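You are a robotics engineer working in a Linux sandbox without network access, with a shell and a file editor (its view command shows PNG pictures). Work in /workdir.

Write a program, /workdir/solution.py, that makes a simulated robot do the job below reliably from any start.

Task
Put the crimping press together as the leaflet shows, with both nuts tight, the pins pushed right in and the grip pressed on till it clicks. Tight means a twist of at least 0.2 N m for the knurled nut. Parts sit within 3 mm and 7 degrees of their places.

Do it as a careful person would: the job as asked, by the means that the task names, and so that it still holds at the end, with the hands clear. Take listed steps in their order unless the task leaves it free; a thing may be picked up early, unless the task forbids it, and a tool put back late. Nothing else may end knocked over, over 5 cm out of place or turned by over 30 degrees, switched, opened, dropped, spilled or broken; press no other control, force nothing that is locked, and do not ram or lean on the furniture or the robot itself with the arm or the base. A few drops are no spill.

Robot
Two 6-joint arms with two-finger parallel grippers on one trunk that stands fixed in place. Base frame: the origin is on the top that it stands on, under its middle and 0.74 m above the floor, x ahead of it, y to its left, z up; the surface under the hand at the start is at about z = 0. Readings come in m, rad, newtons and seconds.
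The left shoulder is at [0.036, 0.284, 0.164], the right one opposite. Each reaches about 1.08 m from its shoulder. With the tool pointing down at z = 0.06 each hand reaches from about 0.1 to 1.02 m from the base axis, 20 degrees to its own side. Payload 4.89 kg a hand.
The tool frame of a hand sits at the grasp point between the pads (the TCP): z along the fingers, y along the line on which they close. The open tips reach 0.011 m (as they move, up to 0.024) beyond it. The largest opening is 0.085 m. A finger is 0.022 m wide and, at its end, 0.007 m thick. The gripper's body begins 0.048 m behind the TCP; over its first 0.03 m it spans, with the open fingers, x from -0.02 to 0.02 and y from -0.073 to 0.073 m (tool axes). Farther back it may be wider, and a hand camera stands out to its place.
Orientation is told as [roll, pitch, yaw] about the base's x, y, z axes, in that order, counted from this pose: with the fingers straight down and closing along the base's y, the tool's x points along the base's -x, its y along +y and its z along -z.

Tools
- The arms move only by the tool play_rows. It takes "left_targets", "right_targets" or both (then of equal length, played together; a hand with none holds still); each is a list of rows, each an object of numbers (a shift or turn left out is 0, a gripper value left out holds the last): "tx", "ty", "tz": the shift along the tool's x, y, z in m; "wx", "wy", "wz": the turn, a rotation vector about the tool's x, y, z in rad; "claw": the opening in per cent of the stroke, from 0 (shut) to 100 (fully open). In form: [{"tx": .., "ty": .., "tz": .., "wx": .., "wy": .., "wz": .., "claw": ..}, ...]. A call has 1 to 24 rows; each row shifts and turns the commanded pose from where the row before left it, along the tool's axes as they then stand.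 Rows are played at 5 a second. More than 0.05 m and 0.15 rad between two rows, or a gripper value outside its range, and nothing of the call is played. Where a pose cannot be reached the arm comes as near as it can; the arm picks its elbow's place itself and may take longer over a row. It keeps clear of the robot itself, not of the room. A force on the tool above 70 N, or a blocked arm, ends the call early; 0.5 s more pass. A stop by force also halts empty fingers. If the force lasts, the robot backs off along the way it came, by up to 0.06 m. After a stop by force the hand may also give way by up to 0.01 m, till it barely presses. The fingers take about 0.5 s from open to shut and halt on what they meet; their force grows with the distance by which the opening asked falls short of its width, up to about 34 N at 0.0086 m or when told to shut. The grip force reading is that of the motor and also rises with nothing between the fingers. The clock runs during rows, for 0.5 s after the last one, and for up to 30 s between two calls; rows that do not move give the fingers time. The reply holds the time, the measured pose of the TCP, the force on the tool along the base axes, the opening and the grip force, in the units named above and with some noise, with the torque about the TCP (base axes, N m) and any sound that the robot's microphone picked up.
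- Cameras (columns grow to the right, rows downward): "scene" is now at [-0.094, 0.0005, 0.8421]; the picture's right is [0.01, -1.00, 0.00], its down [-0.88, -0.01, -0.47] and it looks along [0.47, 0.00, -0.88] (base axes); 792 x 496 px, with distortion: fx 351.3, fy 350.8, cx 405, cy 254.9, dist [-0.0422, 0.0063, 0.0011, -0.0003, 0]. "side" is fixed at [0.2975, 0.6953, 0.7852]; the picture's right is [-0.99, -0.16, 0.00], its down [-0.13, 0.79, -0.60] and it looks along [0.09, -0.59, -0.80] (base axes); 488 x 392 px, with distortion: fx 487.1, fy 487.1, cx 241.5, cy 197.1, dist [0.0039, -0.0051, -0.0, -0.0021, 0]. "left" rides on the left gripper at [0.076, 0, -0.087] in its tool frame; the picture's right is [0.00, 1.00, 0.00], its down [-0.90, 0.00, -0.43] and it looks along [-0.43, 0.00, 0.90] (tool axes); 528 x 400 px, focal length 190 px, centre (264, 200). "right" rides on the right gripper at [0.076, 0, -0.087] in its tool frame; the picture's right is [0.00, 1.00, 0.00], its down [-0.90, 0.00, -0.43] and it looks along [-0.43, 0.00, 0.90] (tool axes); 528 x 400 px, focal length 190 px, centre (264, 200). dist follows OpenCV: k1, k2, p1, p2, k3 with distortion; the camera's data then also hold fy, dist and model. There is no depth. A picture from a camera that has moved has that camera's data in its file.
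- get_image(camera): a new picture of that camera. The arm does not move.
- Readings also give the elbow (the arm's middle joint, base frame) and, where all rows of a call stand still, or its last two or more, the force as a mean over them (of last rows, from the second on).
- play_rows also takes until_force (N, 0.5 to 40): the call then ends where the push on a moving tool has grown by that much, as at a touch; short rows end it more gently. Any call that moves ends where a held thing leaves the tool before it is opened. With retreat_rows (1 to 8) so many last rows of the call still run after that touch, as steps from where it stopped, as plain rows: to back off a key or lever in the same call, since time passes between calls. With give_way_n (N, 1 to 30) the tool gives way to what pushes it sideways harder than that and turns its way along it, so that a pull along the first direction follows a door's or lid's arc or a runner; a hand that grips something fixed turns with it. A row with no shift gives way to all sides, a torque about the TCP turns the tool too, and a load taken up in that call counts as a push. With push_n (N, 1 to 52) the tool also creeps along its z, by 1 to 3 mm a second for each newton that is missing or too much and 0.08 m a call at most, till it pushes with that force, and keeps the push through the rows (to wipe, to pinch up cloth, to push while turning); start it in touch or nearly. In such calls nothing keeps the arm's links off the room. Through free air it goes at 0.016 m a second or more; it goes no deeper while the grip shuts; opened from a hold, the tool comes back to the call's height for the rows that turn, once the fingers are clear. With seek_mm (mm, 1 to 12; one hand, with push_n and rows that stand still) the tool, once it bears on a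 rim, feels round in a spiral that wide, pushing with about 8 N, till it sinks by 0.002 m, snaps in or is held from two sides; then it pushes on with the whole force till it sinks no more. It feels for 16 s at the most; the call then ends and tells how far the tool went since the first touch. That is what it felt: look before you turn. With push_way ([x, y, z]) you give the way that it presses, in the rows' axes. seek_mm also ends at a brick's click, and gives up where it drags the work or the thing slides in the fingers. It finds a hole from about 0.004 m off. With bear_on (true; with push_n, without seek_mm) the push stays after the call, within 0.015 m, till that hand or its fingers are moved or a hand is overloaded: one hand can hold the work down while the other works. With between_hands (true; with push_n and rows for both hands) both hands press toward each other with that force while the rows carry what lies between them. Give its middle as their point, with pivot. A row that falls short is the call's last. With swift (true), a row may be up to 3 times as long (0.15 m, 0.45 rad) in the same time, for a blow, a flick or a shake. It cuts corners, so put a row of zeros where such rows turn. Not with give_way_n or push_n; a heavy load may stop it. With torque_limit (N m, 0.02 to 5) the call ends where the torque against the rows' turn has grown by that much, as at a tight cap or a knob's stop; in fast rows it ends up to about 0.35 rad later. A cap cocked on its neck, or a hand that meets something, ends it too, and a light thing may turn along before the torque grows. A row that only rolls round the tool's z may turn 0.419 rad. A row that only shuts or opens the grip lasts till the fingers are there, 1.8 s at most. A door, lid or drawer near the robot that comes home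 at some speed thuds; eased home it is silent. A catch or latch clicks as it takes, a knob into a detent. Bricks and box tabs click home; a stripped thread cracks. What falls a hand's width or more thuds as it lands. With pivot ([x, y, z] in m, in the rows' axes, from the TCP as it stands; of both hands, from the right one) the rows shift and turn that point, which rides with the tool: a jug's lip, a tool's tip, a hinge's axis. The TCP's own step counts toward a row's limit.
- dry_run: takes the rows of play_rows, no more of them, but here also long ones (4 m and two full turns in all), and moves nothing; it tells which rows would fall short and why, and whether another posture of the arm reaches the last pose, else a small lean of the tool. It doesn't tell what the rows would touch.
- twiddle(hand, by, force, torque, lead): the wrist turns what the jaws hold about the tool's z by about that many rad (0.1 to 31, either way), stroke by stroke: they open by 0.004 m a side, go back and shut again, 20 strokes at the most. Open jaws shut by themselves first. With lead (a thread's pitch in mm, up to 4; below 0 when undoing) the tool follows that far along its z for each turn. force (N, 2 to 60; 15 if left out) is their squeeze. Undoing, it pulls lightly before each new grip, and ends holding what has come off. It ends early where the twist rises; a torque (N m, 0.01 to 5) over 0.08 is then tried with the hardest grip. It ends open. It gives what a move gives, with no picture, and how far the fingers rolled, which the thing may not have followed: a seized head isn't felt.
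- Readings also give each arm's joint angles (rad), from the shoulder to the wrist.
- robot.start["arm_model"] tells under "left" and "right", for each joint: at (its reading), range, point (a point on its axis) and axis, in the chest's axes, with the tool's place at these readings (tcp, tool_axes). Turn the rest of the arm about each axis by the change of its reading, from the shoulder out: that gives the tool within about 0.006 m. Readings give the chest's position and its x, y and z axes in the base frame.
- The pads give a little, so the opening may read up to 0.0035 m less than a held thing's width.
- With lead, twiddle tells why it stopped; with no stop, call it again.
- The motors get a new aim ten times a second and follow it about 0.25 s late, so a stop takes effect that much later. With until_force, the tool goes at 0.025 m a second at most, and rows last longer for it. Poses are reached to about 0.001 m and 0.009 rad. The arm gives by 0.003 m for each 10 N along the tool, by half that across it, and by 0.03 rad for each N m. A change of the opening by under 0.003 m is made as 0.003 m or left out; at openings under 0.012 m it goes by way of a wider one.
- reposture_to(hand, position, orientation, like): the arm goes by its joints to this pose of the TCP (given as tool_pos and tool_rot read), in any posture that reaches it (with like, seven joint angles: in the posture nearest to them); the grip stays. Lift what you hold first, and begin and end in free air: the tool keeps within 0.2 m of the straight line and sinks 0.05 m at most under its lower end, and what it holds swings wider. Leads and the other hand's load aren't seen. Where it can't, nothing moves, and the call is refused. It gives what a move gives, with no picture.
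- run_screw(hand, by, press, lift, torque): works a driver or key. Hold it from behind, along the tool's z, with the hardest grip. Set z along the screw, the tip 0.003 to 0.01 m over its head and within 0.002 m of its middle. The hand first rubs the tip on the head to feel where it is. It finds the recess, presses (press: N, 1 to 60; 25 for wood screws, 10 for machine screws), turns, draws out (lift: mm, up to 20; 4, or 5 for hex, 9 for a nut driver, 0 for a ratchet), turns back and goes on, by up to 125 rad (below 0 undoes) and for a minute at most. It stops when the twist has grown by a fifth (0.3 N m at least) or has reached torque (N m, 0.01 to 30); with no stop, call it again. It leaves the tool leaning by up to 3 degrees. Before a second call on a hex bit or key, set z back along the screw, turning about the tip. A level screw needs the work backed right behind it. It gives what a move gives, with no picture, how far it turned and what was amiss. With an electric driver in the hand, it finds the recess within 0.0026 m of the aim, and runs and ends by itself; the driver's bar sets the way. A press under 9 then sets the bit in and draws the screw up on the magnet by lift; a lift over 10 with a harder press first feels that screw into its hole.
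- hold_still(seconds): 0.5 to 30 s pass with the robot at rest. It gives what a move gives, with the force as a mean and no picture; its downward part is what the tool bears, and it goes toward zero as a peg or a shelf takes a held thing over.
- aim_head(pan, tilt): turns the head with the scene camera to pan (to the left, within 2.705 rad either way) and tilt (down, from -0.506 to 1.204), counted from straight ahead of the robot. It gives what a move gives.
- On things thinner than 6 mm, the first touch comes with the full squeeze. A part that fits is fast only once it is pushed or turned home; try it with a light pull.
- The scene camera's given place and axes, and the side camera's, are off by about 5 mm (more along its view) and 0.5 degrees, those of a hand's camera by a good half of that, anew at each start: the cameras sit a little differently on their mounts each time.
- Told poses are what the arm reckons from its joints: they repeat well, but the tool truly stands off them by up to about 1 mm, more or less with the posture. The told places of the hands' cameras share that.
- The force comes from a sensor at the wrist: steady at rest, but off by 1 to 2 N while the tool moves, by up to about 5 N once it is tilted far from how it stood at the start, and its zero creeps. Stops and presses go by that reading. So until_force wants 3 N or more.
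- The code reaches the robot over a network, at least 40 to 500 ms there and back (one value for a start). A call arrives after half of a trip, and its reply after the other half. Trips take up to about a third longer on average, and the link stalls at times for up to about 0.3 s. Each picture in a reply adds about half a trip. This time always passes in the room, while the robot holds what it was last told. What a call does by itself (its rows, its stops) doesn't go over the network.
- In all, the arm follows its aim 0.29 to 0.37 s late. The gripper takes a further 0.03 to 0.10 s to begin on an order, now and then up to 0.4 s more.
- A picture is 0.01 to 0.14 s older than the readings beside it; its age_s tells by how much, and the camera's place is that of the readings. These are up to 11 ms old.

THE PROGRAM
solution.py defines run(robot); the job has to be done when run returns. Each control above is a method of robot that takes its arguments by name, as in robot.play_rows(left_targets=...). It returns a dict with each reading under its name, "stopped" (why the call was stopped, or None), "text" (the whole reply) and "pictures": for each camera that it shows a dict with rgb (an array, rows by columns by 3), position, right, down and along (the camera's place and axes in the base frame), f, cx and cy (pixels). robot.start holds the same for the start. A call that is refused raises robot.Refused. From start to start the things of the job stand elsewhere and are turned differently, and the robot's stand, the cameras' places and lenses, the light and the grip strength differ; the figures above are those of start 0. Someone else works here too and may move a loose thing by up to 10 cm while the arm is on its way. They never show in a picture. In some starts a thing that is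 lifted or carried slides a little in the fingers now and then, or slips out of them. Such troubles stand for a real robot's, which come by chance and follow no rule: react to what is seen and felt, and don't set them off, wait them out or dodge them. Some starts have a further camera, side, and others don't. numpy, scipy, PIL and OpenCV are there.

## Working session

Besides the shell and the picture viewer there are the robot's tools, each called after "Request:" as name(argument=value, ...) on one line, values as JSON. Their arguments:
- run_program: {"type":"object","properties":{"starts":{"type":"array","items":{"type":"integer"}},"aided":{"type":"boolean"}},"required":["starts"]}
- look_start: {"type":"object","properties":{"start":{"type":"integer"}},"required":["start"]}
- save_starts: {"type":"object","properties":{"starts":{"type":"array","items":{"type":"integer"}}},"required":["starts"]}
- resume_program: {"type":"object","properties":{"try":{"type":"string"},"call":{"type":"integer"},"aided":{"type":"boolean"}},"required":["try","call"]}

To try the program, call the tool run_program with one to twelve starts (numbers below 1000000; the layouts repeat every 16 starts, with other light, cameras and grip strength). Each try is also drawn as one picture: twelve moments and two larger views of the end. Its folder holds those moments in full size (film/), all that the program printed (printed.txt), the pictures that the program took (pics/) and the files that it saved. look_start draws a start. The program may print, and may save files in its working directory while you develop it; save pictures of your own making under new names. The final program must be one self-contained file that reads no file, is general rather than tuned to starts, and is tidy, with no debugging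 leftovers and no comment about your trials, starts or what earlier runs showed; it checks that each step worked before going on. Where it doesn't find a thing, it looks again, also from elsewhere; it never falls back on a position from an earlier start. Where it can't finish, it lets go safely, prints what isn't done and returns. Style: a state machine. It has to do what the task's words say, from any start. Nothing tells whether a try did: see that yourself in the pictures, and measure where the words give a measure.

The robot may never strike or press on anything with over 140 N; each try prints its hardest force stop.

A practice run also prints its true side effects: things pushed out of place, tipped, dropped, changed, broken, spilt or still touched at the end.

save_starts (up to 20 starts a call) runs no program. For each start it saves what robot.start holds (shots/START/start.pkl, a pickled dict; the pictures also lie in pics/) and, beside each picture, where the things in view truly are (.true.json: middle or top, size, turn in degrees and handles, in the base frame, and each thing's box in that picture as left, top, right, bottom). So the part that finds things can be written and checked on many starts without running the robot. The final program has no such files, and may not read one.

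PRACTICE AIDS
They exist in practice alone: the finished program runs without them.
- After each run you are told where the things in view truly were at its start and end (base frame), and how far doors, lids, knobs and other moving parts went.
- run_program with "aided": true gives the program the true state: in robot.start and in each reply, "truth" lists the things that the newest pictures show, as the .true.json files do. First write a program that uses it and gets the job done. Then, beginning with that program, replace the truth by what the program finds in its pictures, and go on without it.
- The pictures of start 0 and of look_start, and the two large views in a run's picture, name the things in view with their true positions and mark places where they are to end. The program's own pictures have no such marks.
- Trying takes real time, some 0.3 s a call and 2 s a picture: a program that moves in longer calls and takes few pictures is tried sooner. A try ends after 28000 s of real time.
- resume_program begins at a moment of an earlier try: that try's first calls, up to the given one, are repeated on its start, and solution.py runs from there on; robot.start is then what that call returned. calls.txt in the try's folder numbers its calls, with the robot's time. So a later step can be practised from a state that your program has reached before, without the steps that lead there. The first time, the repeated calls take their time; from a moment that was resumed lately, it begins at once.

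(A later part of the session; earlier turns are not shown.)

View /workdir/tmp/a.png

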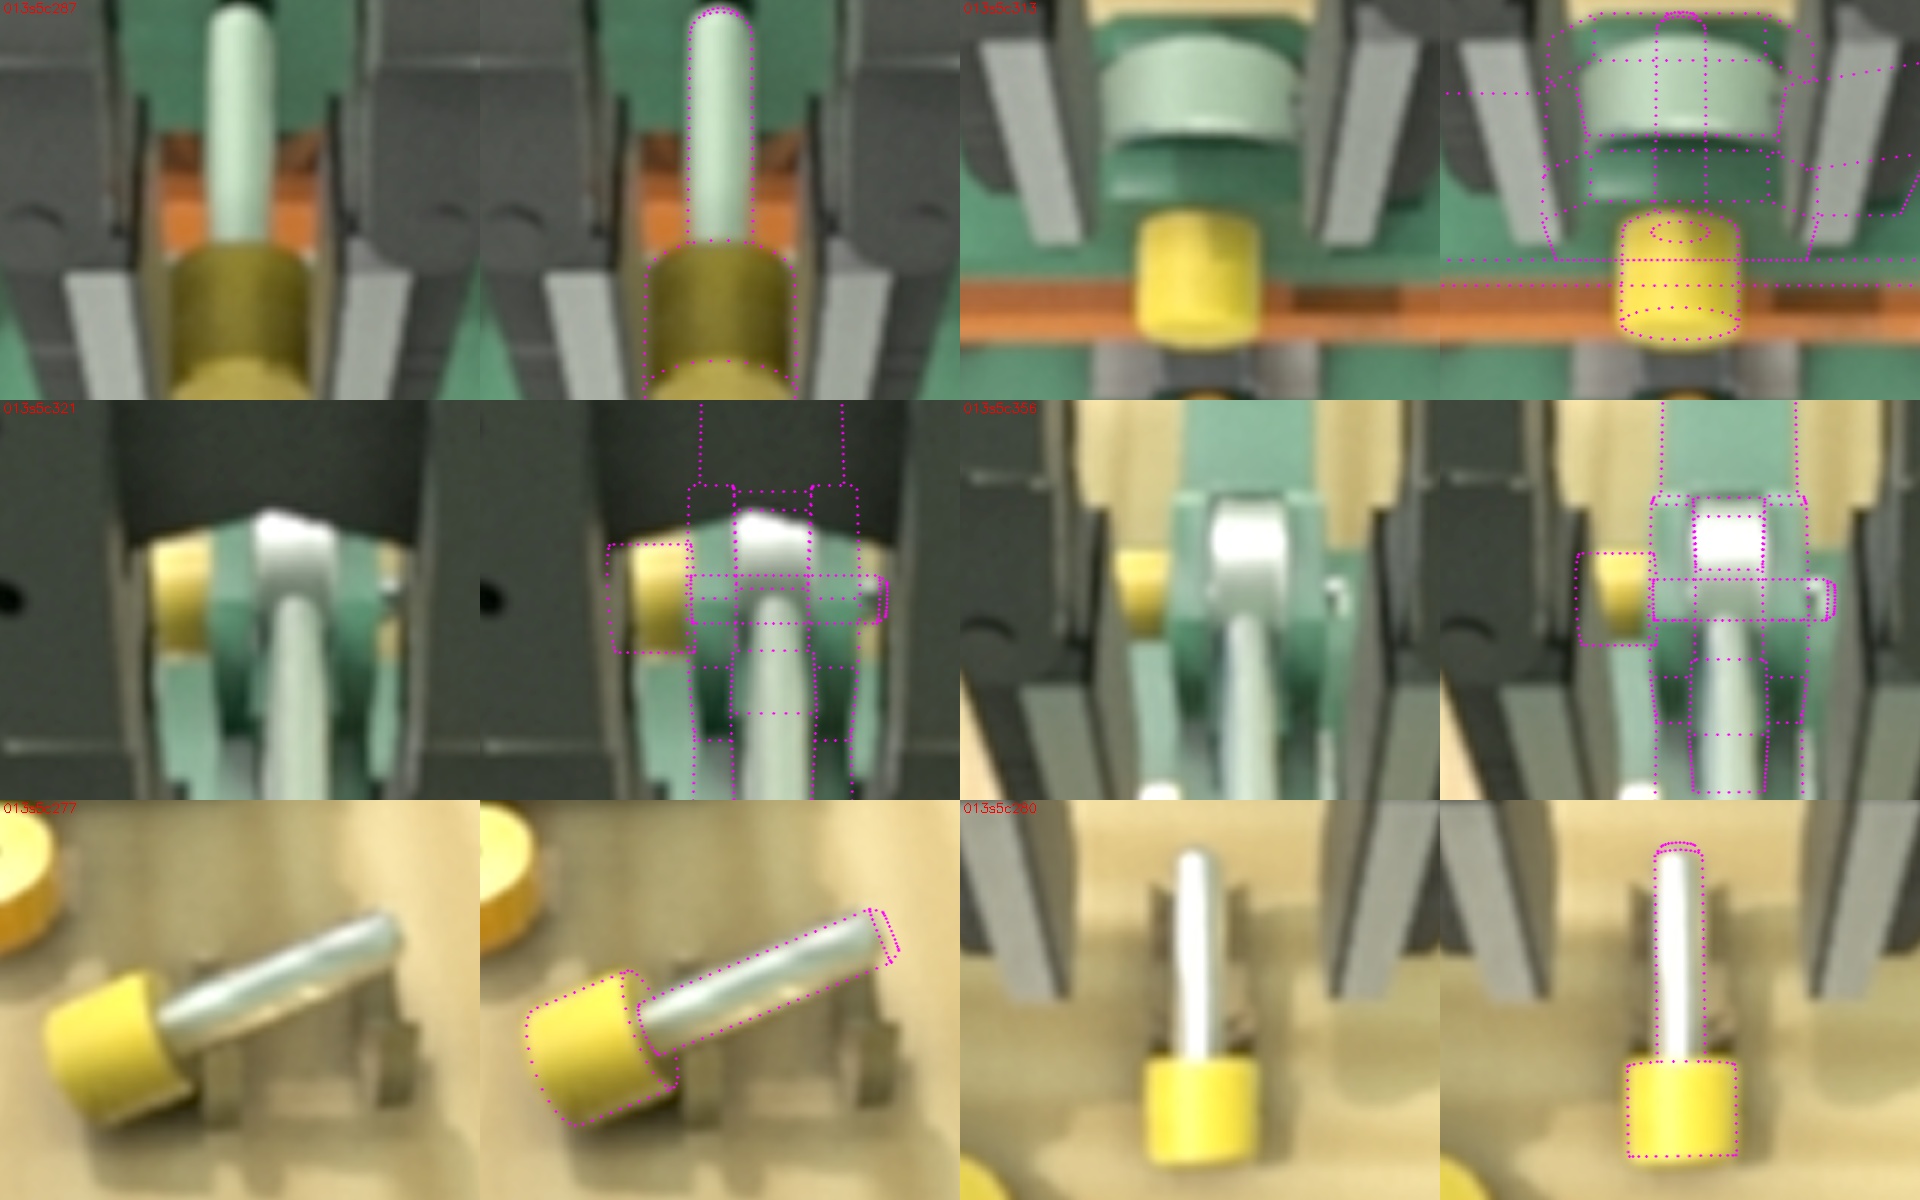

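```bash
cd /workdir; ls -la . src dev tmp | head -150; wc -l src/*.py dev/*.py
```

```text
.:
total 136
drwxr-xr-x  9 agent agent  4096 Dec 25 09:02 .
drwxr-xr-x 22 root  root   4096 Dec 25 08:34 ..
drwxr-xr-x  2 agent agent  4096 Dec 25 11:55 dev
drwxr-xr-x  2 agent agent  4096 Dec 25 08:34 pics
drwxr-xr-x 29 agent agent  4096 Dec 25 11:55 runs
drwxr-xr-x 18 agent agent  4096 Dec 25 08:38 shots
-rw-r--r--  1 agent agent 97370 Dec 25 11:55 solution.py
drwxr-xr-x  2 agent agent  4096 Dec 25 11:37 src
drwxr-xr-x  3 agent agent  4096 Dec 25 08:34 start0
drwxr-xr-x  2 agent agent  4096 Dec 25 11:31 tmp

dev:
total 88
drwxr-xr-x 2 agent agent 4096 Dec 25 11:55 .
drwxr-xr-x 9 agent agent 4096 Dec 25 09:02 ..
-rw-r--r-- 1 agent agent 1772 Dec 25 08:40 base0.py
-rwxr-xr-x 1 agent agent  238 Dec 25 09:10 build.sh
-rw-r--r-- 1 agent agent 4496 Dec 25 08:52 bundle.py
-rw-r--r-- 1 agent agent  783 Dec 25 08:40 e1.py
-rw-r--r-- 1 agent agent 2130 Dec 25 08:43 e2.py
-rw-r--r-- 1 agent agent 3024 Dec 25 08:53 e3.py
-rw-r--r-- 1 agent agent  891 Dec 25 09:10 e5.py
-rw-r--r-- 1 agent agent  879 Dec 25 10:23 e6.py
-rw-r--r-- 1 agent agent  602 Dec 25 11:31 e7.py
-rw-r--r-- 1 agent agent  799 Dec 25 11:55 e8.py
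-rw-r--r-- 1 agent agent 3229 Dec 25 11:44 hook.py
-rw-r--r-- 1 agent agent 4917 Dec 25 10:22 lib.py
-rw-r--r-- 1 agent agent 1489 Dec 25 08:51 m1.py
-rw-r--r-- 1 agent agent 2321 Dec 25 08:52 m2.py
-rw-r--r-- 1 agent agent 2645 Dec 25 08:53 m3.py
-rw-r--r-- 1 agent agent 1170 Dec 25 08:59 m4.py
-rw-r--r-- 1 agent agent 1608 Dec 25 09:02 m5.py
-rwxr-xr-x 1 agent agent  992 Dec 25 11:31 mk.py

src:
total 112
drwxr-xr-x 2 agent agent  4096 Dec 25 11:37 .
drwxr-xr-x 9 agent agent  4096 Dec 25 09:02 ..
-rw-r--r-- 1 agent agent  2562 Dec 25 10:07 00_head.py
-rw-r--r-- 1 agent agent  6064 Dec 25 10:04 10_shape.py
-rw-r--r-- 1 agent agent  7536 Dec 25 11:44 20_kit.py
-rw-r--r-- 1 agent agent  1569 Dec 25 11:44 25_steps.py
-rw-r--r-- 1 agent agent  6656 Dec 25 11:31 30_hand.py
-rw-r--r-- 1 agent agent  3126 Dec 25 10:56 40_world.py
-rw-r--r-- 1 agent agent 12084 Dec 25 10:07 50_picture.py
-rw-r--r-- 1 agent agent 11844 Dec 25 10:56 55_find.py
-rw-r--r-- 1 agent agent  9722 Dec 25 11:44 60_arm.py
-rw-r--r-- 1 agent agent  9962 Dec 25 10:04 65_plan.py
-rw-r--r-- 1 agent agent  4504 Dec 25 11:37 70_watch.py
-rw-r--r-- 1 agent agent  4016 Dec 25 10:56 75_fit.py
-rw-r--r-- 1 agent agent  6143 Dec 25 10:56 80_job.py

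tmp:
total 33748
drwxr-xr-x 2 agent agent    4096 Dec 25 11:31 .
drwxr-xr-x 9 agent agent    4096 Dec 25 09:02 ..
-rw-r--r-- 1 agent agent     775 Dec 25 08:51 P1.pkl
-rw-r--r-- 1 agent agent    2050 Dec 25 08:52 P2.pkl
-rw-r--r-- 1 agent agent    1588 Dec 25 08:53 P3.pkl
-rw-r--r-- 1 agent agent 2299744 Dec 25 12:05 a.png
-rw-r--r-- 1 agent agent 2092729 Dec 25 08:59 b.png
-rw-r--r-- 1 agent agent 1713168 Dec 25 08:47 c.png
-rw-r--r-- 1 agent agent     619 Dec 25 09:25 cal0.pkl
-rw-r--r-- 1 agent agent     619 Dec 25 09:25 cal1.pkl
-rw-r--r-- 1 agent agent     619 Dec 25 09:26 cal10.pkl
-rw-r--r-- 1 agent agent     619 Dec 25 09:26 cal11.pkl
-rw-r--r-- 1 agent agent     619 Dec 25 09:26 cal12.pkl
-rw-r--r-- 1 agent agent     619 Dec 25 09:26 cal13.pkl
-rw-r--r-- 1 agent agent     619 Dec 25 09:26 cal14.pkl
-rw-r--r-- 1 agent agent     619 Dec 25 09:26 cal15.pkl
-rw-r--r-- 1 agent agent     619 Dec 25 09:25 cal2.pkl
-rw-r--r-- 1 agent agent     619 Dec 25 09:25 cal3.pkl
-rw-r--r-- 1 agent agent     619 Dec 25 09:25 cal4.pkl
-rw-r--r-- 1 agent agent     619 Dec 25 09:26 cal5.pkl
-rw-r--r-- 1 agent agent     619 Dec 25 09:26 cal6.pkl
-rw-r--r-- 1 agent agent     619 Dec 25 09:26 cal7.pkl
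-rw-r--r-- 1 agent agent     619 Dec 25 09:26 cal8.pkl
-rw-r--r-- 1 agent agent     619 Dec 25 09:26 cal9.pkl
-rw-r--r-- 1 agent agent     599 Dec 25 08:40 cam.py
-rw-r--r-- 1 agent agent 8066069 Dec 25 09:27 col.pkl
-rw-r--r-- 1 agent agent    8918 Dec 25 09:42 found0.pkl
-rw-r--r-- 1 agent agent    8906 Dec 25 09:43 found1.pkl
-rw-r--r-- 1 agent agent    9312 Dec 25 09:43 found10.pkl
-rw-r--r-- 1 agent agent   10124 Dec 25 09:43 found11.pkl
-rw-r--r-- 1 agent agent    8906 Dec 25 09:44 found12.pkl
-rw-r--r-- 1 agent agent    9312 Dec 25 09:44 found13.pkl
-rw-r--r-- 1 agent agent    8906 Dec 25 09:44 found14.pkl
-rw-r--r-- 1 agent agent    8906 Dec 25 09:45 found15.pkl
-rw-r--r-- 1 agent agent    8906 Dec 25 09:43 found2.pkl
-rw-r--r-- 1 agent agent    9718 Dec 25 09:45 found3.pkl
-rw-r--r-- 1 agent agent    8906 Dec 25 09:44 found4.pkl
-rw-r--r-- 1 agent agent    8906 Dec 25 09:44 found5.pkl
-rw-r--r-- 1 agent agent    9718 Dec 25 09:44 found6.pkl
-rw-r--r-- 1 agent agent    9312 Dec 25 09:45 found7.pkl
-rw-r--r-- 1 agent agent    8906 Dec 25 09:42 found8.pkl
-rw-r--r-- 1 agent agent    9718 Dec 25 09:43 found9.pkl
-rw-r--r-- 1 agent agent 1153543 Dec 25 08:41 leaf0.png
-rw-r--r-- 1 agent agent 1152890 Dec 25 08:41 leaf1.png
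-rw-r--r-- 1 agent agent 1311224 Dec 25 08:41 leaf2.png
-rw-r--r-- 1 agent agent 1155872 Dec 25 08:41 leaf3.png
-rw-r--r-- 1 agent agent 1056840 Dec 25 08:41 leaf4.png
-rw-r--r-- 1 agent agent 1169974 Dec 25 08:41 leaf5.png
-rw-r--r-- 1 agent agent 1068415 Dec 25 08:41 leaf6.png
-rw-r--r-- 1 agent agent  951461 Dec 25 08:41 leaf7.png
-rw-r--r-- 1 agent agent  978559 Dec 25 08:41 leaf8.png
-rw-r--r-- 1 agent agent  934641 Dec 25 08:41 leaf9.png
-rw-r--r-- 1 agent agent 2265728 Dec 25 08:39 m0.png
-rw-r--r-- 1 agent agent 2396711 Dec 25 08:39 m1.png
-rw-r--r-- 1 agent agent 2199152 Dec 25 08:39 m2.png
-rw-r--r-- 1 agent agent 2179066 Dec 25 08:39 m3.png
-rw-r--r-- 1 agent agent     606 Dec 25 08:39 mont.py
-rw-r--r-- 1 agent agent     983 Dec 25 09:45 o1.txt
-rw-r--r-- 1 agent agent    1072 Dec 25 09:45 o2.txt
-rw-r--r-- 1 agent agent     196 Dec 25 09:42 p5.sh
-rw-r--r-- 1 agent agent     209 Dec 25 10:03 prof.py
-rw-r--r-- 1 agent agent     343 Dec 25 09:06 s1.py
-rw-r--r-- 1 agent agent     306 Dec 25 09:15 s2.py
-rw-r--r-- 1 agent agent     732 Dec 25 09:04 t.py
-rw-r--r-- 1 agent agent     663 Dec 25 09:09 t1.py
-rw-r--r-- 1 agent agent     572 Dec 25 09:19 t2.py
-rw-r--r-- 1 agent agent     349 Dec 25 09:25 t3.py
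-rw-r--r-- 1 agent agent    2818 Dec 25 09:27 t4.py
-rw-r--r-- 1 agent agent    1332 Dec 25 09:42 t5.py
-rw-r--r-- 1 agent agent     746 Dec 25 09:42 t6.py
-rw-r--r-- 1 agent agent     633 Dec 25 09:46 t7.py
-rw-r--r-- 1 agent agent    1100 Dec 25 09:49 t8.py
-rw-r--r-- 1 agent agent     854 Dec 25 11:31 t9.py
-rw-r--r-- 1 agent agent     657 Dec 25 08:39 truth.py
-rw-r--r-- 1 agent agent     520 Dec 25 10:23 v1.py
-rw-r--r-- 1 agent agent     875 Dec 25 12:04 v2.py
-rw-r--r-- 1 agent agent    2301 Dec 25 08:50 vw.py
   102 src/00_head.py
   116 src/10_shape.py
   120 src/20_kit.py
    34 src/25_steps.py
   129 src/30_hand.py
    71 src/40_world.py
   233 src/50_picture.py
   207 src/55_find.py
   217 src/60_arm.py
   190 src/65_plan.py
    86 src/70_watch.py
    86 src/75_fit.py
   134 src/80_job.py
    40 dev/base0.py
    80 dev/bundle.py
    22 dev/e1.py
    48 dev/e2.py
    51 dev/e3.py
    18 dev/e5.py
    15 dev/e6.py
    13 dev/e7.py
    15 dev/e8.py
    66 dev/hook.py
    90 dev/lib.py
    20 dev/m1.py
    22 dev/m2.py
    27 dev/m3.py
    25 dev/m4.py
    18 dev/m5.py
    12 dev/mk.py
  2307 total
```

```bash
cd /workdir; cat src/00_head.py src/10_shape.py src/20_kit.py src/25_steps.py
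```

```text
"""Assemble the crimping press.  Lengths are in mm, angles in rad, forces in N."""
import enum
import functools
import itertools
from collections import namedtuple

import cv2
import numpy as np
from scipy.optimize import linear_sum_assignment
from scipy.spatial import ConvexHull
from scipy.spatial.distance import cdist
from scipy.spatial.transform import Rotation

X, Y, Z = np.eye(3)
DEG = np.pi / 180


# ---------------------------------------------------------------- poses (4 x 4 matrices)

def unit(v):
    return np.asarray(v, float) / np.linalg.norm(v)


def cross(a, b):
    return a[..., [1, 2, 0]] * b[..., [2, 0, 1]] - a[..., [2, 0, 1]] * b[..., [1, 2, 0]]


def pose(position=(0, 0, 0), axes=None):
    T = np.eye(4)
    T[:3, 3] = position
    if axes is not None:
        T[:3, :3] = axes
    return T


def shift(x=0.0, y=0.0, z=0.0):
    return pose((x, y, z))


def turn(vector):
    return pose(axes=cv2.Rodrigues(np.asarray(vector, float))[0])


def turn_of(T):
    return Rotation.from_matrix(T[:3, :3]).as_rotvec()


def inverse(T):
    return pose(-T[:3, :3].T @ T[:3, 3], T[:3, :3].T)


def apply(T, points):
    return np.asarray(points, float) @ T[:3, :3].T + T[:3, 3]


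def angle(a, b):
    return np.arctan2(np.linalg.norm(cross(a, b)), np.dot(a, b))


def swing(a, b):
    """The least turn that takes direction a to direction b."""
    axis = cross(a, b)
    if np.linalg.norm(axis) < 1e-9:
        axis = cross(a, X if abs(unit(a)[0]) < 0.9 else Y)
    return turn(unit(axis) * angle(a, b))


def turned_in_place(T, rotation):
    return pose(T[:3, 3], rotation[:3, :3] @ T[:3, :3])


def heading(v):
    return np.arctan2(v[1], v[0])


def wrap(a):
    return (a + np.pi) % (2 * np.pi) - np.pi


def distance(A, B):
    return np.linalg.norm(A[:3, 3] - B[:3, 3])


def twist(A, B):
    """The angle between two poses."""
    return np.arccos(np.clip(((A[:3, :3] * B[:3, :3]).sum() - 1) / 2, -1, 1))


def line(A, B, step=46.0):
    """Evenly spaced poses after A, up to B."""
    count = int(max(distance(A, B) / step, twist(A, B) / min(0.14, step / 130))) + 1
    way, spin = B[:3, 3] - A[:3, 3], turn_of(inverse(A) @ B)
    return [pose(way * share) @ A @ turn(spin * share) for share in np.arange(1, count + 1) / count]


def hanging(yaw=0.0, pitch=0.0, roll=0.0):
    """The tool's orientation, counted from fingers straight down with the camera toward the robot."""
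    return turn(yaw * Z) @ turn(pitch * Y) @ turn(roll * X) @ np.diag([-1.0, 1, -1, 1])


class Trouble(Exception):
    """A step did not go as planned."""


# ---------------------------------------------------------------- shapes

def box(xs, ys, zs):
    return np.array(list(itertools.product(xs, ys, zs)), float)


def lathe(profile, at=np.eye(4), sides=28):
    """Corners of a convex solid of revolution about z, from (radius, z) pairs."""
    a = np.arange(sides) * 2 * np.pi / sides
    return apply(at, [(1.003 * r * np.cos(t), 1.003 * r * np.sin(t), z) for r, z in profile for t in a])


def rod(radius, z0, z1, at=np.eye(4)):
    return lathe([(radius, z0), (radius, z1)], at)


def slab(outline, axis, ends):
    """Corners of a convex outline drawn out along one axis."""
    return np.array([np.insert(np.array(p, float), axis, e) for p in outline for e in ends])


class Shape:
    """Convex pieces and rims of holes, with sample points on the edges that a camera can see."""

    def __init__(self, pieces, rims=(), spacing=2.0):
        self.pieces = pieces
        self.corners = np.vstack(pieces)
        self.middle = (self.corners.min(0) + self.corners.max(0)) / 2
        self.radius = np.linalg.norm(self.corners - self.middle, axis=1).max()
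        self.bounds = np.array([(corners.min(0), corners.max(0)) for corners in pieces])
        self.planes = []
        samples = []
        for corners in pieces:
            hull = ConvexHull(corners)
            self.planes.append(np.unique(hull.equations.round(4), axis=0))
            normals = hull.equations[:, :3]
            for i, j in zip(*np.nonzero(hull.neighbors > np.arange(len(normals))[:, None])):
                n1, n2 = normals[i], normals[hull.neighbors[i, j]]
                if n1 @ n2 > 0.9999:
                    continue
                a, b = corners[np.delete(hull.simplices[i], j)]
                length = np.linalg.norm(b - a)
                count = max(1, round(length / spacing))
                samples += [(*(a + (b - a) * (k + 0.5) / count), *(b - a) / length, *n1, *n2,
                             n1 @ n2 < 0.95, length / count) for k in range(count)]
        for centre, normal, radius in rims:
            frame = pose(centre) @ swing(Z, normal)
            count = max(16, round(2 * np.pi * radius / spacing))
            for a in np.arange(count) * 2 * np.pi / count:
                out = frame[:3, :2] @ (np.cos(a), np.sin(a))
                samples.append((*(centre + radius * out), *cross(normal, out), *normal, *normal,
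                                True, 2 * np.pi * radius / count))
        table = np.array(samples, float)
        self.points, self.tangents, self.n1, self.n2 = (table[:, k:k + 3] for k in (0, 3, 6, 9))
        self.sharp, self.lengths = table[:, 12] > 0, table[:, 13]

    def hides(self, points, eye, grow=-0.3):
        """Which points lie behind the shape as seen from the eye (all in the shape's frame)."""
        hidden = np.zeros(len(points), bool)
        low, high = np.minimum(points.min(0, initial=np.inf), eye), np.maximum(points.max(0, initial=-np.inf), eye)
        for k in np.nonzero(((self.bounds[:, 0] - grow < high) & (self.bounds[:, 1] + grow > low)).all(1))[0]:
            planes = self.planes[k]
            start = planes[:, :3] @ points.T + (planes[:, 3:] - grow)
            end = planes[:, :3] @ eye + planes[:, 3] - grow
            rise, facing = start / -(abs(end[:, None]) + 1e-9), end > 0
            hidden |= -rise[~facing].min(0, initial=0) < rise[facing].min(0, initial=np.inf)
        return hidden

    def contour(self, eye):
        """Points, tangents and lengths of the visible edges, and which of them are outline."""
        sight = eye - self.points
        sight /= np.linalg.norm(sight, axis=1)[:, None]
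        f1, f2 = (sight * self.n1).sum(1), (sight * self.n2).sum(1)
        outline = f1 * f2 < 0
        keep = np.nonzero(outline | self.sharp & (np.minimum(f1, f2) > 0.15))[0]
        keep = keep[~self.hides(self.points[keep], eye)]
        tangents, smooth = self.tangents[keep], ~self.sharp[keep]
        flat = cross(sight[keep], self.n1[keep] + self.n2[keep])
        along = (tangents * flat).sum(1)
        tangents = np.where(smooth[:, None], flat / 2, tangents * np.where(along < 0, -1, 1)[:, None])
        return self.points[keep], tangents, self.lengths[keep] * np.where(smooth, abs(along) / 2, 1), outline[keep]

    def gap(self, T, balls, least):
        """The smaller of least and the distance from the shape in pose T to the nearest ball (a little short near corners)."""
        points, radii = T[:3, :3].T @ balls.T[:3] - (T[:3, 3] @ T[:3, :3])[:, None], balls.T[3]
        low, high = (points - radii).min(1), (points + radii).max(1)
        for k in np.nonzero(np.maximum(self.bounds[:, 0] - high, low - self.bounds[:, 1]).max(1) < least)[0]:
            (a, b), planes = self.bounds[k, :, :, None], self.planes[k]
            boxed = np.sqrt((np.maximum(np.maximum(a - points, points - b), 0) ** 2).sum(0)) - radii
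            near = boxed < max(least, 0.01)
            if near.any():
                faced = (planes[:, :3] @ points[:, near] + planes[:, 3:]).max(0) - radii[near]
                least = min(least, np.where(boxed[near] > 0, np.maximum(faced, boxed[near]), faced).min())
        return least

    def skin(self):
        """The surface, as balls of no size."""
        return np.pad(np.vstack([skin_of(corners, 3.0) for corners in self.pieces]), ((0, 0), (0, 1)))


def placed(T, balls):
    """Balls, rows of x, y, z and radius, taken to a pose."""
    return np.vstack([T[:3, :3] @ balls.T[:3] + T[:3, 3:], balls.T[3]]).T


def skin_of(corners, spacing):
    """Points strewn over the surface of a convex piece, its corners among them."""
    points = [corners]
    for triangle in corners[ConvexHull(corners).simplices]:
        n = int(np.linalg.norm(triangle - np.roll(triangle, 1, 0), axis=1).max() / spacing) + 1
        points.append(np.array([(i, j, n - i - j) for i in range(n + 1) for j in range(n + 1 - i)]) / n @ triangle)
    points = np.vstack(points)
    return points[np.unique(np.floor(points / spacing), axis=0, return_index=True)[1]]


# ---------------------------------------------------------------- the kit
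# Press frame: origin on the table under the middle between the posts, x away from the robot, y to its left.

BOARD_TOP, BASE_TOP, SHOULDER, STUD_TOP = 9.0, 33.0, 125.0, 156.0
POST_Y, DIE_PIN_X = 76.0, -26.0
LEVER_RISE = 20 * DEG
SIDES = (1, -1)


def rail(side, inner, lead_in, zs):
    outline = [(-18, 28), (18, 28), (18, inner), (-15, inner), (-18, inner + lead_in)]
    return slab([(x, side * y) for x, y in outline], 2, zs)


POSTS = Shape([box((18, 25), (-28, 28), (BASE_TOP, 41.6))]
              + [rail(s, 12.6, 2.2, (38.5, 41.6)) for s in SIDES]
              + [rail(s, 18.6, 2.2, (BASE_TOP, 38.5)) for s in SIDES]
              + [rod(7, BASE_TOP, SHOULDER, shift(y=s * POST_Y)) for s in SIDES]
              + [rod(3.9, SHOULDER, STUD_TOP, shift(y=s * POST_Y)) for s in SIDES], spacing=3.0)
BASE = Shape([box((-58, 42), (-100, 100), (BOARD_TOP, BASE_TOP))] + POSTS.pieces,
             [(np.array([DIE_PIN_X, 0, BASE_TOP]), Z, 4.2)], spacing=3.0)
BOARD = Shape([box((-110, 180), (-380, 380), (0, BOARD_TOP))], spacing=8.0)
HOLDERS = Shape([box((129, 157), (160, 250), (BOARD_TOP, 55)),
                 box((104, 126), (-203, -164), (BOARD_TOP, 26)), box((108, 122), (-168, -164), (26, 33)),
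                 slab([(-202, BOARD_TOP), (-222, BOARD_TOP), (-222, 36), (-202, 29)], 0, (108, 122)),
                 box((20, 24), (-184, -166), (BOARD_TOP, 23)), box((48, 52), (-184, -166), (BOARD_TOP, 23))])
ROOM = Shape([slab([(202, 0), (352, 266), (362, 266), (410, 0)], 1, (-212, 212)),
              box((405, 500), (-750, 1200), (0, 1500)), box((-700, 500), (-750, -645), (0, 1500))], spacing=100.0)
TABLE = Shape([box((-700, 500), (-750, 1200), (-50, 0))], spacing=100.0)

Site = namedtuple('Site', 'centre closing width depths cost')
Site.__doc__ = 'A place to grip a part; the finger tips reach past its centre by one of the depths.'


class Kind:
    """One sort of part.  Round ones are turned about their z axis, which is up in the leaflet."""

    def __init__(self, name, colour, shape, sites, lies_on, round_=True, flips=(), count=1, homes=()):
        self.name, self.colour, self.shape, self.sites = name, colour, shape, sites
        self.round, self.count, self.homes = round_, count, homes
        self.symmetries = [np.eye(4)] + [pose(shape.middle) @ turn(np.pi * a) @ pose(-shape.middle) for a in flips]
        self.sure = 0.05 if colour == 'steel' else 0.12
        self.leeway = 21 if colour == 'steel' else 15 if shape.radius > 26 else 8
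        self.downs = [self.resting_side(side) for side in lies_on]
        self.rest = self.downs[0][0]

    def resting_side(self, side):
        """The way down when the part lies on that side, and the turn after which it looks the same again."""
        faces = ConvexHull(self.shape.corners - self.shape.middle).equations
        down = max(faces[faces[:, :3] @ side > 0.9], key=lambda face: face[3])[:3]
        if self.round and abs(down[2]) > 0.99:
            return down, 0
        return down, np.pi if any(S[:3, :3] @ down @ down > 0.9 for S in self.symmetries[1:]) or (
            self.round and len(self.symmetries) > 1) else 2 * np.pi


def band(z, radius, depths, cost=0.0):
    return Site(z * Z, Y, 2 * radius, depths, cost)


def bore(radius, *heights):
    """Rims of a bore along z; the first height is that of a face that looks up."""
    return [(z * Z, s * Z, radius) for z, s in zip(heights, SIDES)]


def ball(radius, z):
    return lathe([(radius * np.cos(a), z + radius * np.sin(a)) for a in np.linspace(-0.9, np.pi / 2, 10)], sides=24)


def head_shape():
    cheek = [(-21, 14), (21, 14), (21, 32.5), (13, 40), (-13, 40), (-21, 32.5)]
    return Shape([box((-15.4, 15.4), (-92, 92), (0, 14)), box((-7.4, 7.4), (16.5, 21), (14, 32)),
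                  slab([(-16.7, 14), (-37, 14), (-37, 39.3), (-16.7, 32)], 0, (-7.4, 7.4))]
                 + [slab(cheek, 0, (s * 7.4, s * 15.4)) for s in SIDES],
                 [(np.array([0, s * POST_Y, z]), n, 4.3) for s in SIDES for z, n in ((14, Z), (0, -Z))]
                 + [(np.array([s * 15.4, 0, 27.2]), s * X, 4.5) for s in SIDES])


DIE = Kind('anvil die', 'dark', Shape([box((-17.5, 17.5), (-18, 18), (0, 5)), box((-17.5, 17.5), (-11.8, 11.8), (5, 22))]),
           [Site(16 * Z, Y, 23.6, (5.5, 4), 0), Site(12 * Z, X, 35, (6, 3), 2)], [-Z, Z, X, Y], False, [Z])
DIE_PIN = Kind('die pin', 'brass', Shape([rod(4, 0, 14), rod(7, 14, 32)], spacing=1.5), [band(25, 7, (6, 4))],
               [X, Z, -Z], homes=[shift(143, 180, 41)])
SEAT = Kind('spring seat', 'dark', Shape([rod(12, 0, 12)], bore(7.1, 12, 0), 1.5),
            [band(6, 12, (4.2, 2.5, 7))], [-Z, X], flips=[X], count=2)
SPRING = Kind('return spring', 'red', Shape([rod(10.3, 0.7, 39.3)], bore(7.7, 39.3, 0.7)),
              [band(32, 10.5, (6, 3)), band(8, 10.5, (6, 3), 1), band(20, 10.5, (7,), 1)], [-Z, X], flips=[X], count=2)
BUSH = Kind('guide bush', 'brass', Shape([rod(13, 0, 4), lathe([(9.5, 4), (9.5, 18.5), (8.3, 20)])], bore(7.1, 20, 0), 1.5),
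            [band(13, 9.5, (7.2, 4)), band(2, 13, (6, 3), 3)], [-Z, Z, X], count=2)
RAM = Kind('ram plate', 'red',
           Shape([box((-15, 15), (-92, 92), (0, 16))],
                 [(np.array([0, s * POST_Y, z]), n, 9.7 if s else 6.1) for s in (-1, 0, 1) for z, n in ((16, Z), (0, -Z))]),
           [Site(np.array([0, y, 8]), X, 30, (6, 3), abs(y) / 15) for y in (0, 15, -15, 35, -35)]
           + [Site(8 * Z, Z, 16, (6,), 3)], [-Z, X], False, [X, Y, Z])
PUNCH = Kind('crimping punch', 'steel',
             Shape([lathe([(2.3, 0), (5.9, 8), (5.9, 40)]), lathe([(9, 40), (9, 49), (8, 50)])], spacing=1.5),
             [band(45, 9, (4, 6.5)), band(24, 6, (4, 7), 3)], [-Z, Z, X])
CAP = Kind('thrust cap', 'dark', Shape([rod(12.8, 0, 12), rod(6, 12, 31)], [(0 * Z, -Z, 9.3)], 1.5),
           [band(23, 6, (9, 5)), band(6, 12.8, (4.2, 2.5, 8), 1)], [-Z, Z, X])
HEAD = Kind('press head', 'green', head_shape(),
            [Site(np.array([0, y, 24]), X, 30.8, (14, 8), abs(y) / 8) for y in (0, 8, -8)]
            + [Site(np.array([0, y, 7]), X, 30.8, (5,), 4) for y in (35, -35)] + [Site(20 * Z, Z, 40, (6,), 4)],
            [-Z, X, -X], False)
NUT = Kind('knurled nut', 'brass', Shape([rod(8, 0, 4), rod(12.6, 4, 15)], bore(4.1, 15, 0), 1.5),
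           [band(9, 12.7, (5.5, 3, 8))], [-Z, Z, X], count=2)
LEVER = Kind('cam lever', 'steel',
             Shape([rod(16, -7, 7, swing(Z, X)), rod(4.5, 15, 115, swing(Z, -Y))],
                   [(np.array([s * 7, 1.05, -2.85]), s * X, 4.3) for s in SIDES]),
             [Site(-y * Y, X, 9, (5, 3), abs(y - 52) / 20) for y in (52, 62, 75)]
             + [Site(0 * Z, X, 14, (5,), 4), Site(-40 * Y, Z, 9, (3,), 4)]
             + [Site(-60 * Y, unit(X + s * Z), 9, (3,), 4) for s in SIDES], [X, -X], False,
             homes=[shift(115, -185, 29) @ turn(-LEVER_RISE * X)])
PIVOT_PIN = Kind('pivot pin', 'brass', Shape([lathe([(3, 0), (4, 1.5), (4, 37)]), rod(9, 37, 52)], spacing=1.5),
                 [band(45.5, 9, (5, 3, 7))], [X, Z],
                 homes=[shift(56, -175, 25) @ swing(Z, -X), shift(49.7, -175, 35.9) @ turn(-110 * DEG * Y)])
GRIP = Kind('grip', 'dark', Shape([rod(8.5, 0, 22), ball(13, 31)], [(0 * Z, -Z, 4.7)], 1.5),
            [band(9, 8.5, (5, 3)), band(31, 13, (6, 9), 1)], [-Z, X])
KINDS = (DIE, DIE_PIN, SEAT, SPRING, BUSH, RAM, PUNCH, CAP, HEAD, NUT, LEVER, PIVOT_PIN, GRIP)
SEARCH_ORDER = ([RAM], [HEAD], [SPRING], [BUSH, NUT, DIE_PIN, PIVOT_PIN], [DIE, SEAT, CAP, GRIP], [LEVER], [PUNCH])


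# ---------------------------------------------------------------- the leaflet

class Step:
    """A part's place in the press frame, the way in which it goes there, and over how long a run.

    A part may be let go `drop` short of its place, and held with the tool up to `lean` off the vertical.
    """

    def __init__(self, kind, place, run, rims=(), way=-Z, drop=0.0, lean=50 * DEG, push=6.0):
        self.kind, self.place, self.run, self.way, self.entries = kind, place, run, way, (run, *rims)
        self.drop, self.lean, self.push = drop, lean, push


def on_posts(kind, z, **more):
    return [Step(kind, shift(0, s * POST_Y, z), STUD_TOP - z, [SHOULDER - z], **more) for s in SIDES]


PIVOT_Z = 152.2
LEVER_PLACE = shift(z=PIVOT_Z + 3) @ turn(-LEVER_RISE * X)
LEAFLET = [Step(DIE, shift(0.5, 0, BASE_TOP), 39, way=X, lean=25 * DEG),
           Step(DIE_PIN, shift(DIE_PIN_X, 0, 19), 14, push=20),
           *on_posts(SEAT, 33, drop=62),
           *on_posts(SPRING, 45, drop=45),
           *on_posts(BUSH, 85, drop=10),
           Step(RAM, shift(z=89), STUD_TOP - 89, [SHOULDER - 89, 16], lean=15 * DEG),
           Step(PUNCH, shift(z=65), 40, drop=12),
           Step(CAP, shift(z=106), 9),
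           Step(HEAD, shift(z=SHOULDER), STUD_TOP - SHOULDER, lean=15 * DEG),
           *on_posts(NUT, 139, lean=1 * DEG),
           Step(LEVER, LEVER_PLACE, 24),
           Step(PIVOT_PIN, shift(21.6, 0, PIVOT_Z) @ swing(Z, -X), 37, way=X, push=20),
           Step(GRIP, LEVER_PLACE @ shift(y=-99) @ swing(Z, -Y), 16, way=LEVER_PLACE[:3, 1], push=30)]
```

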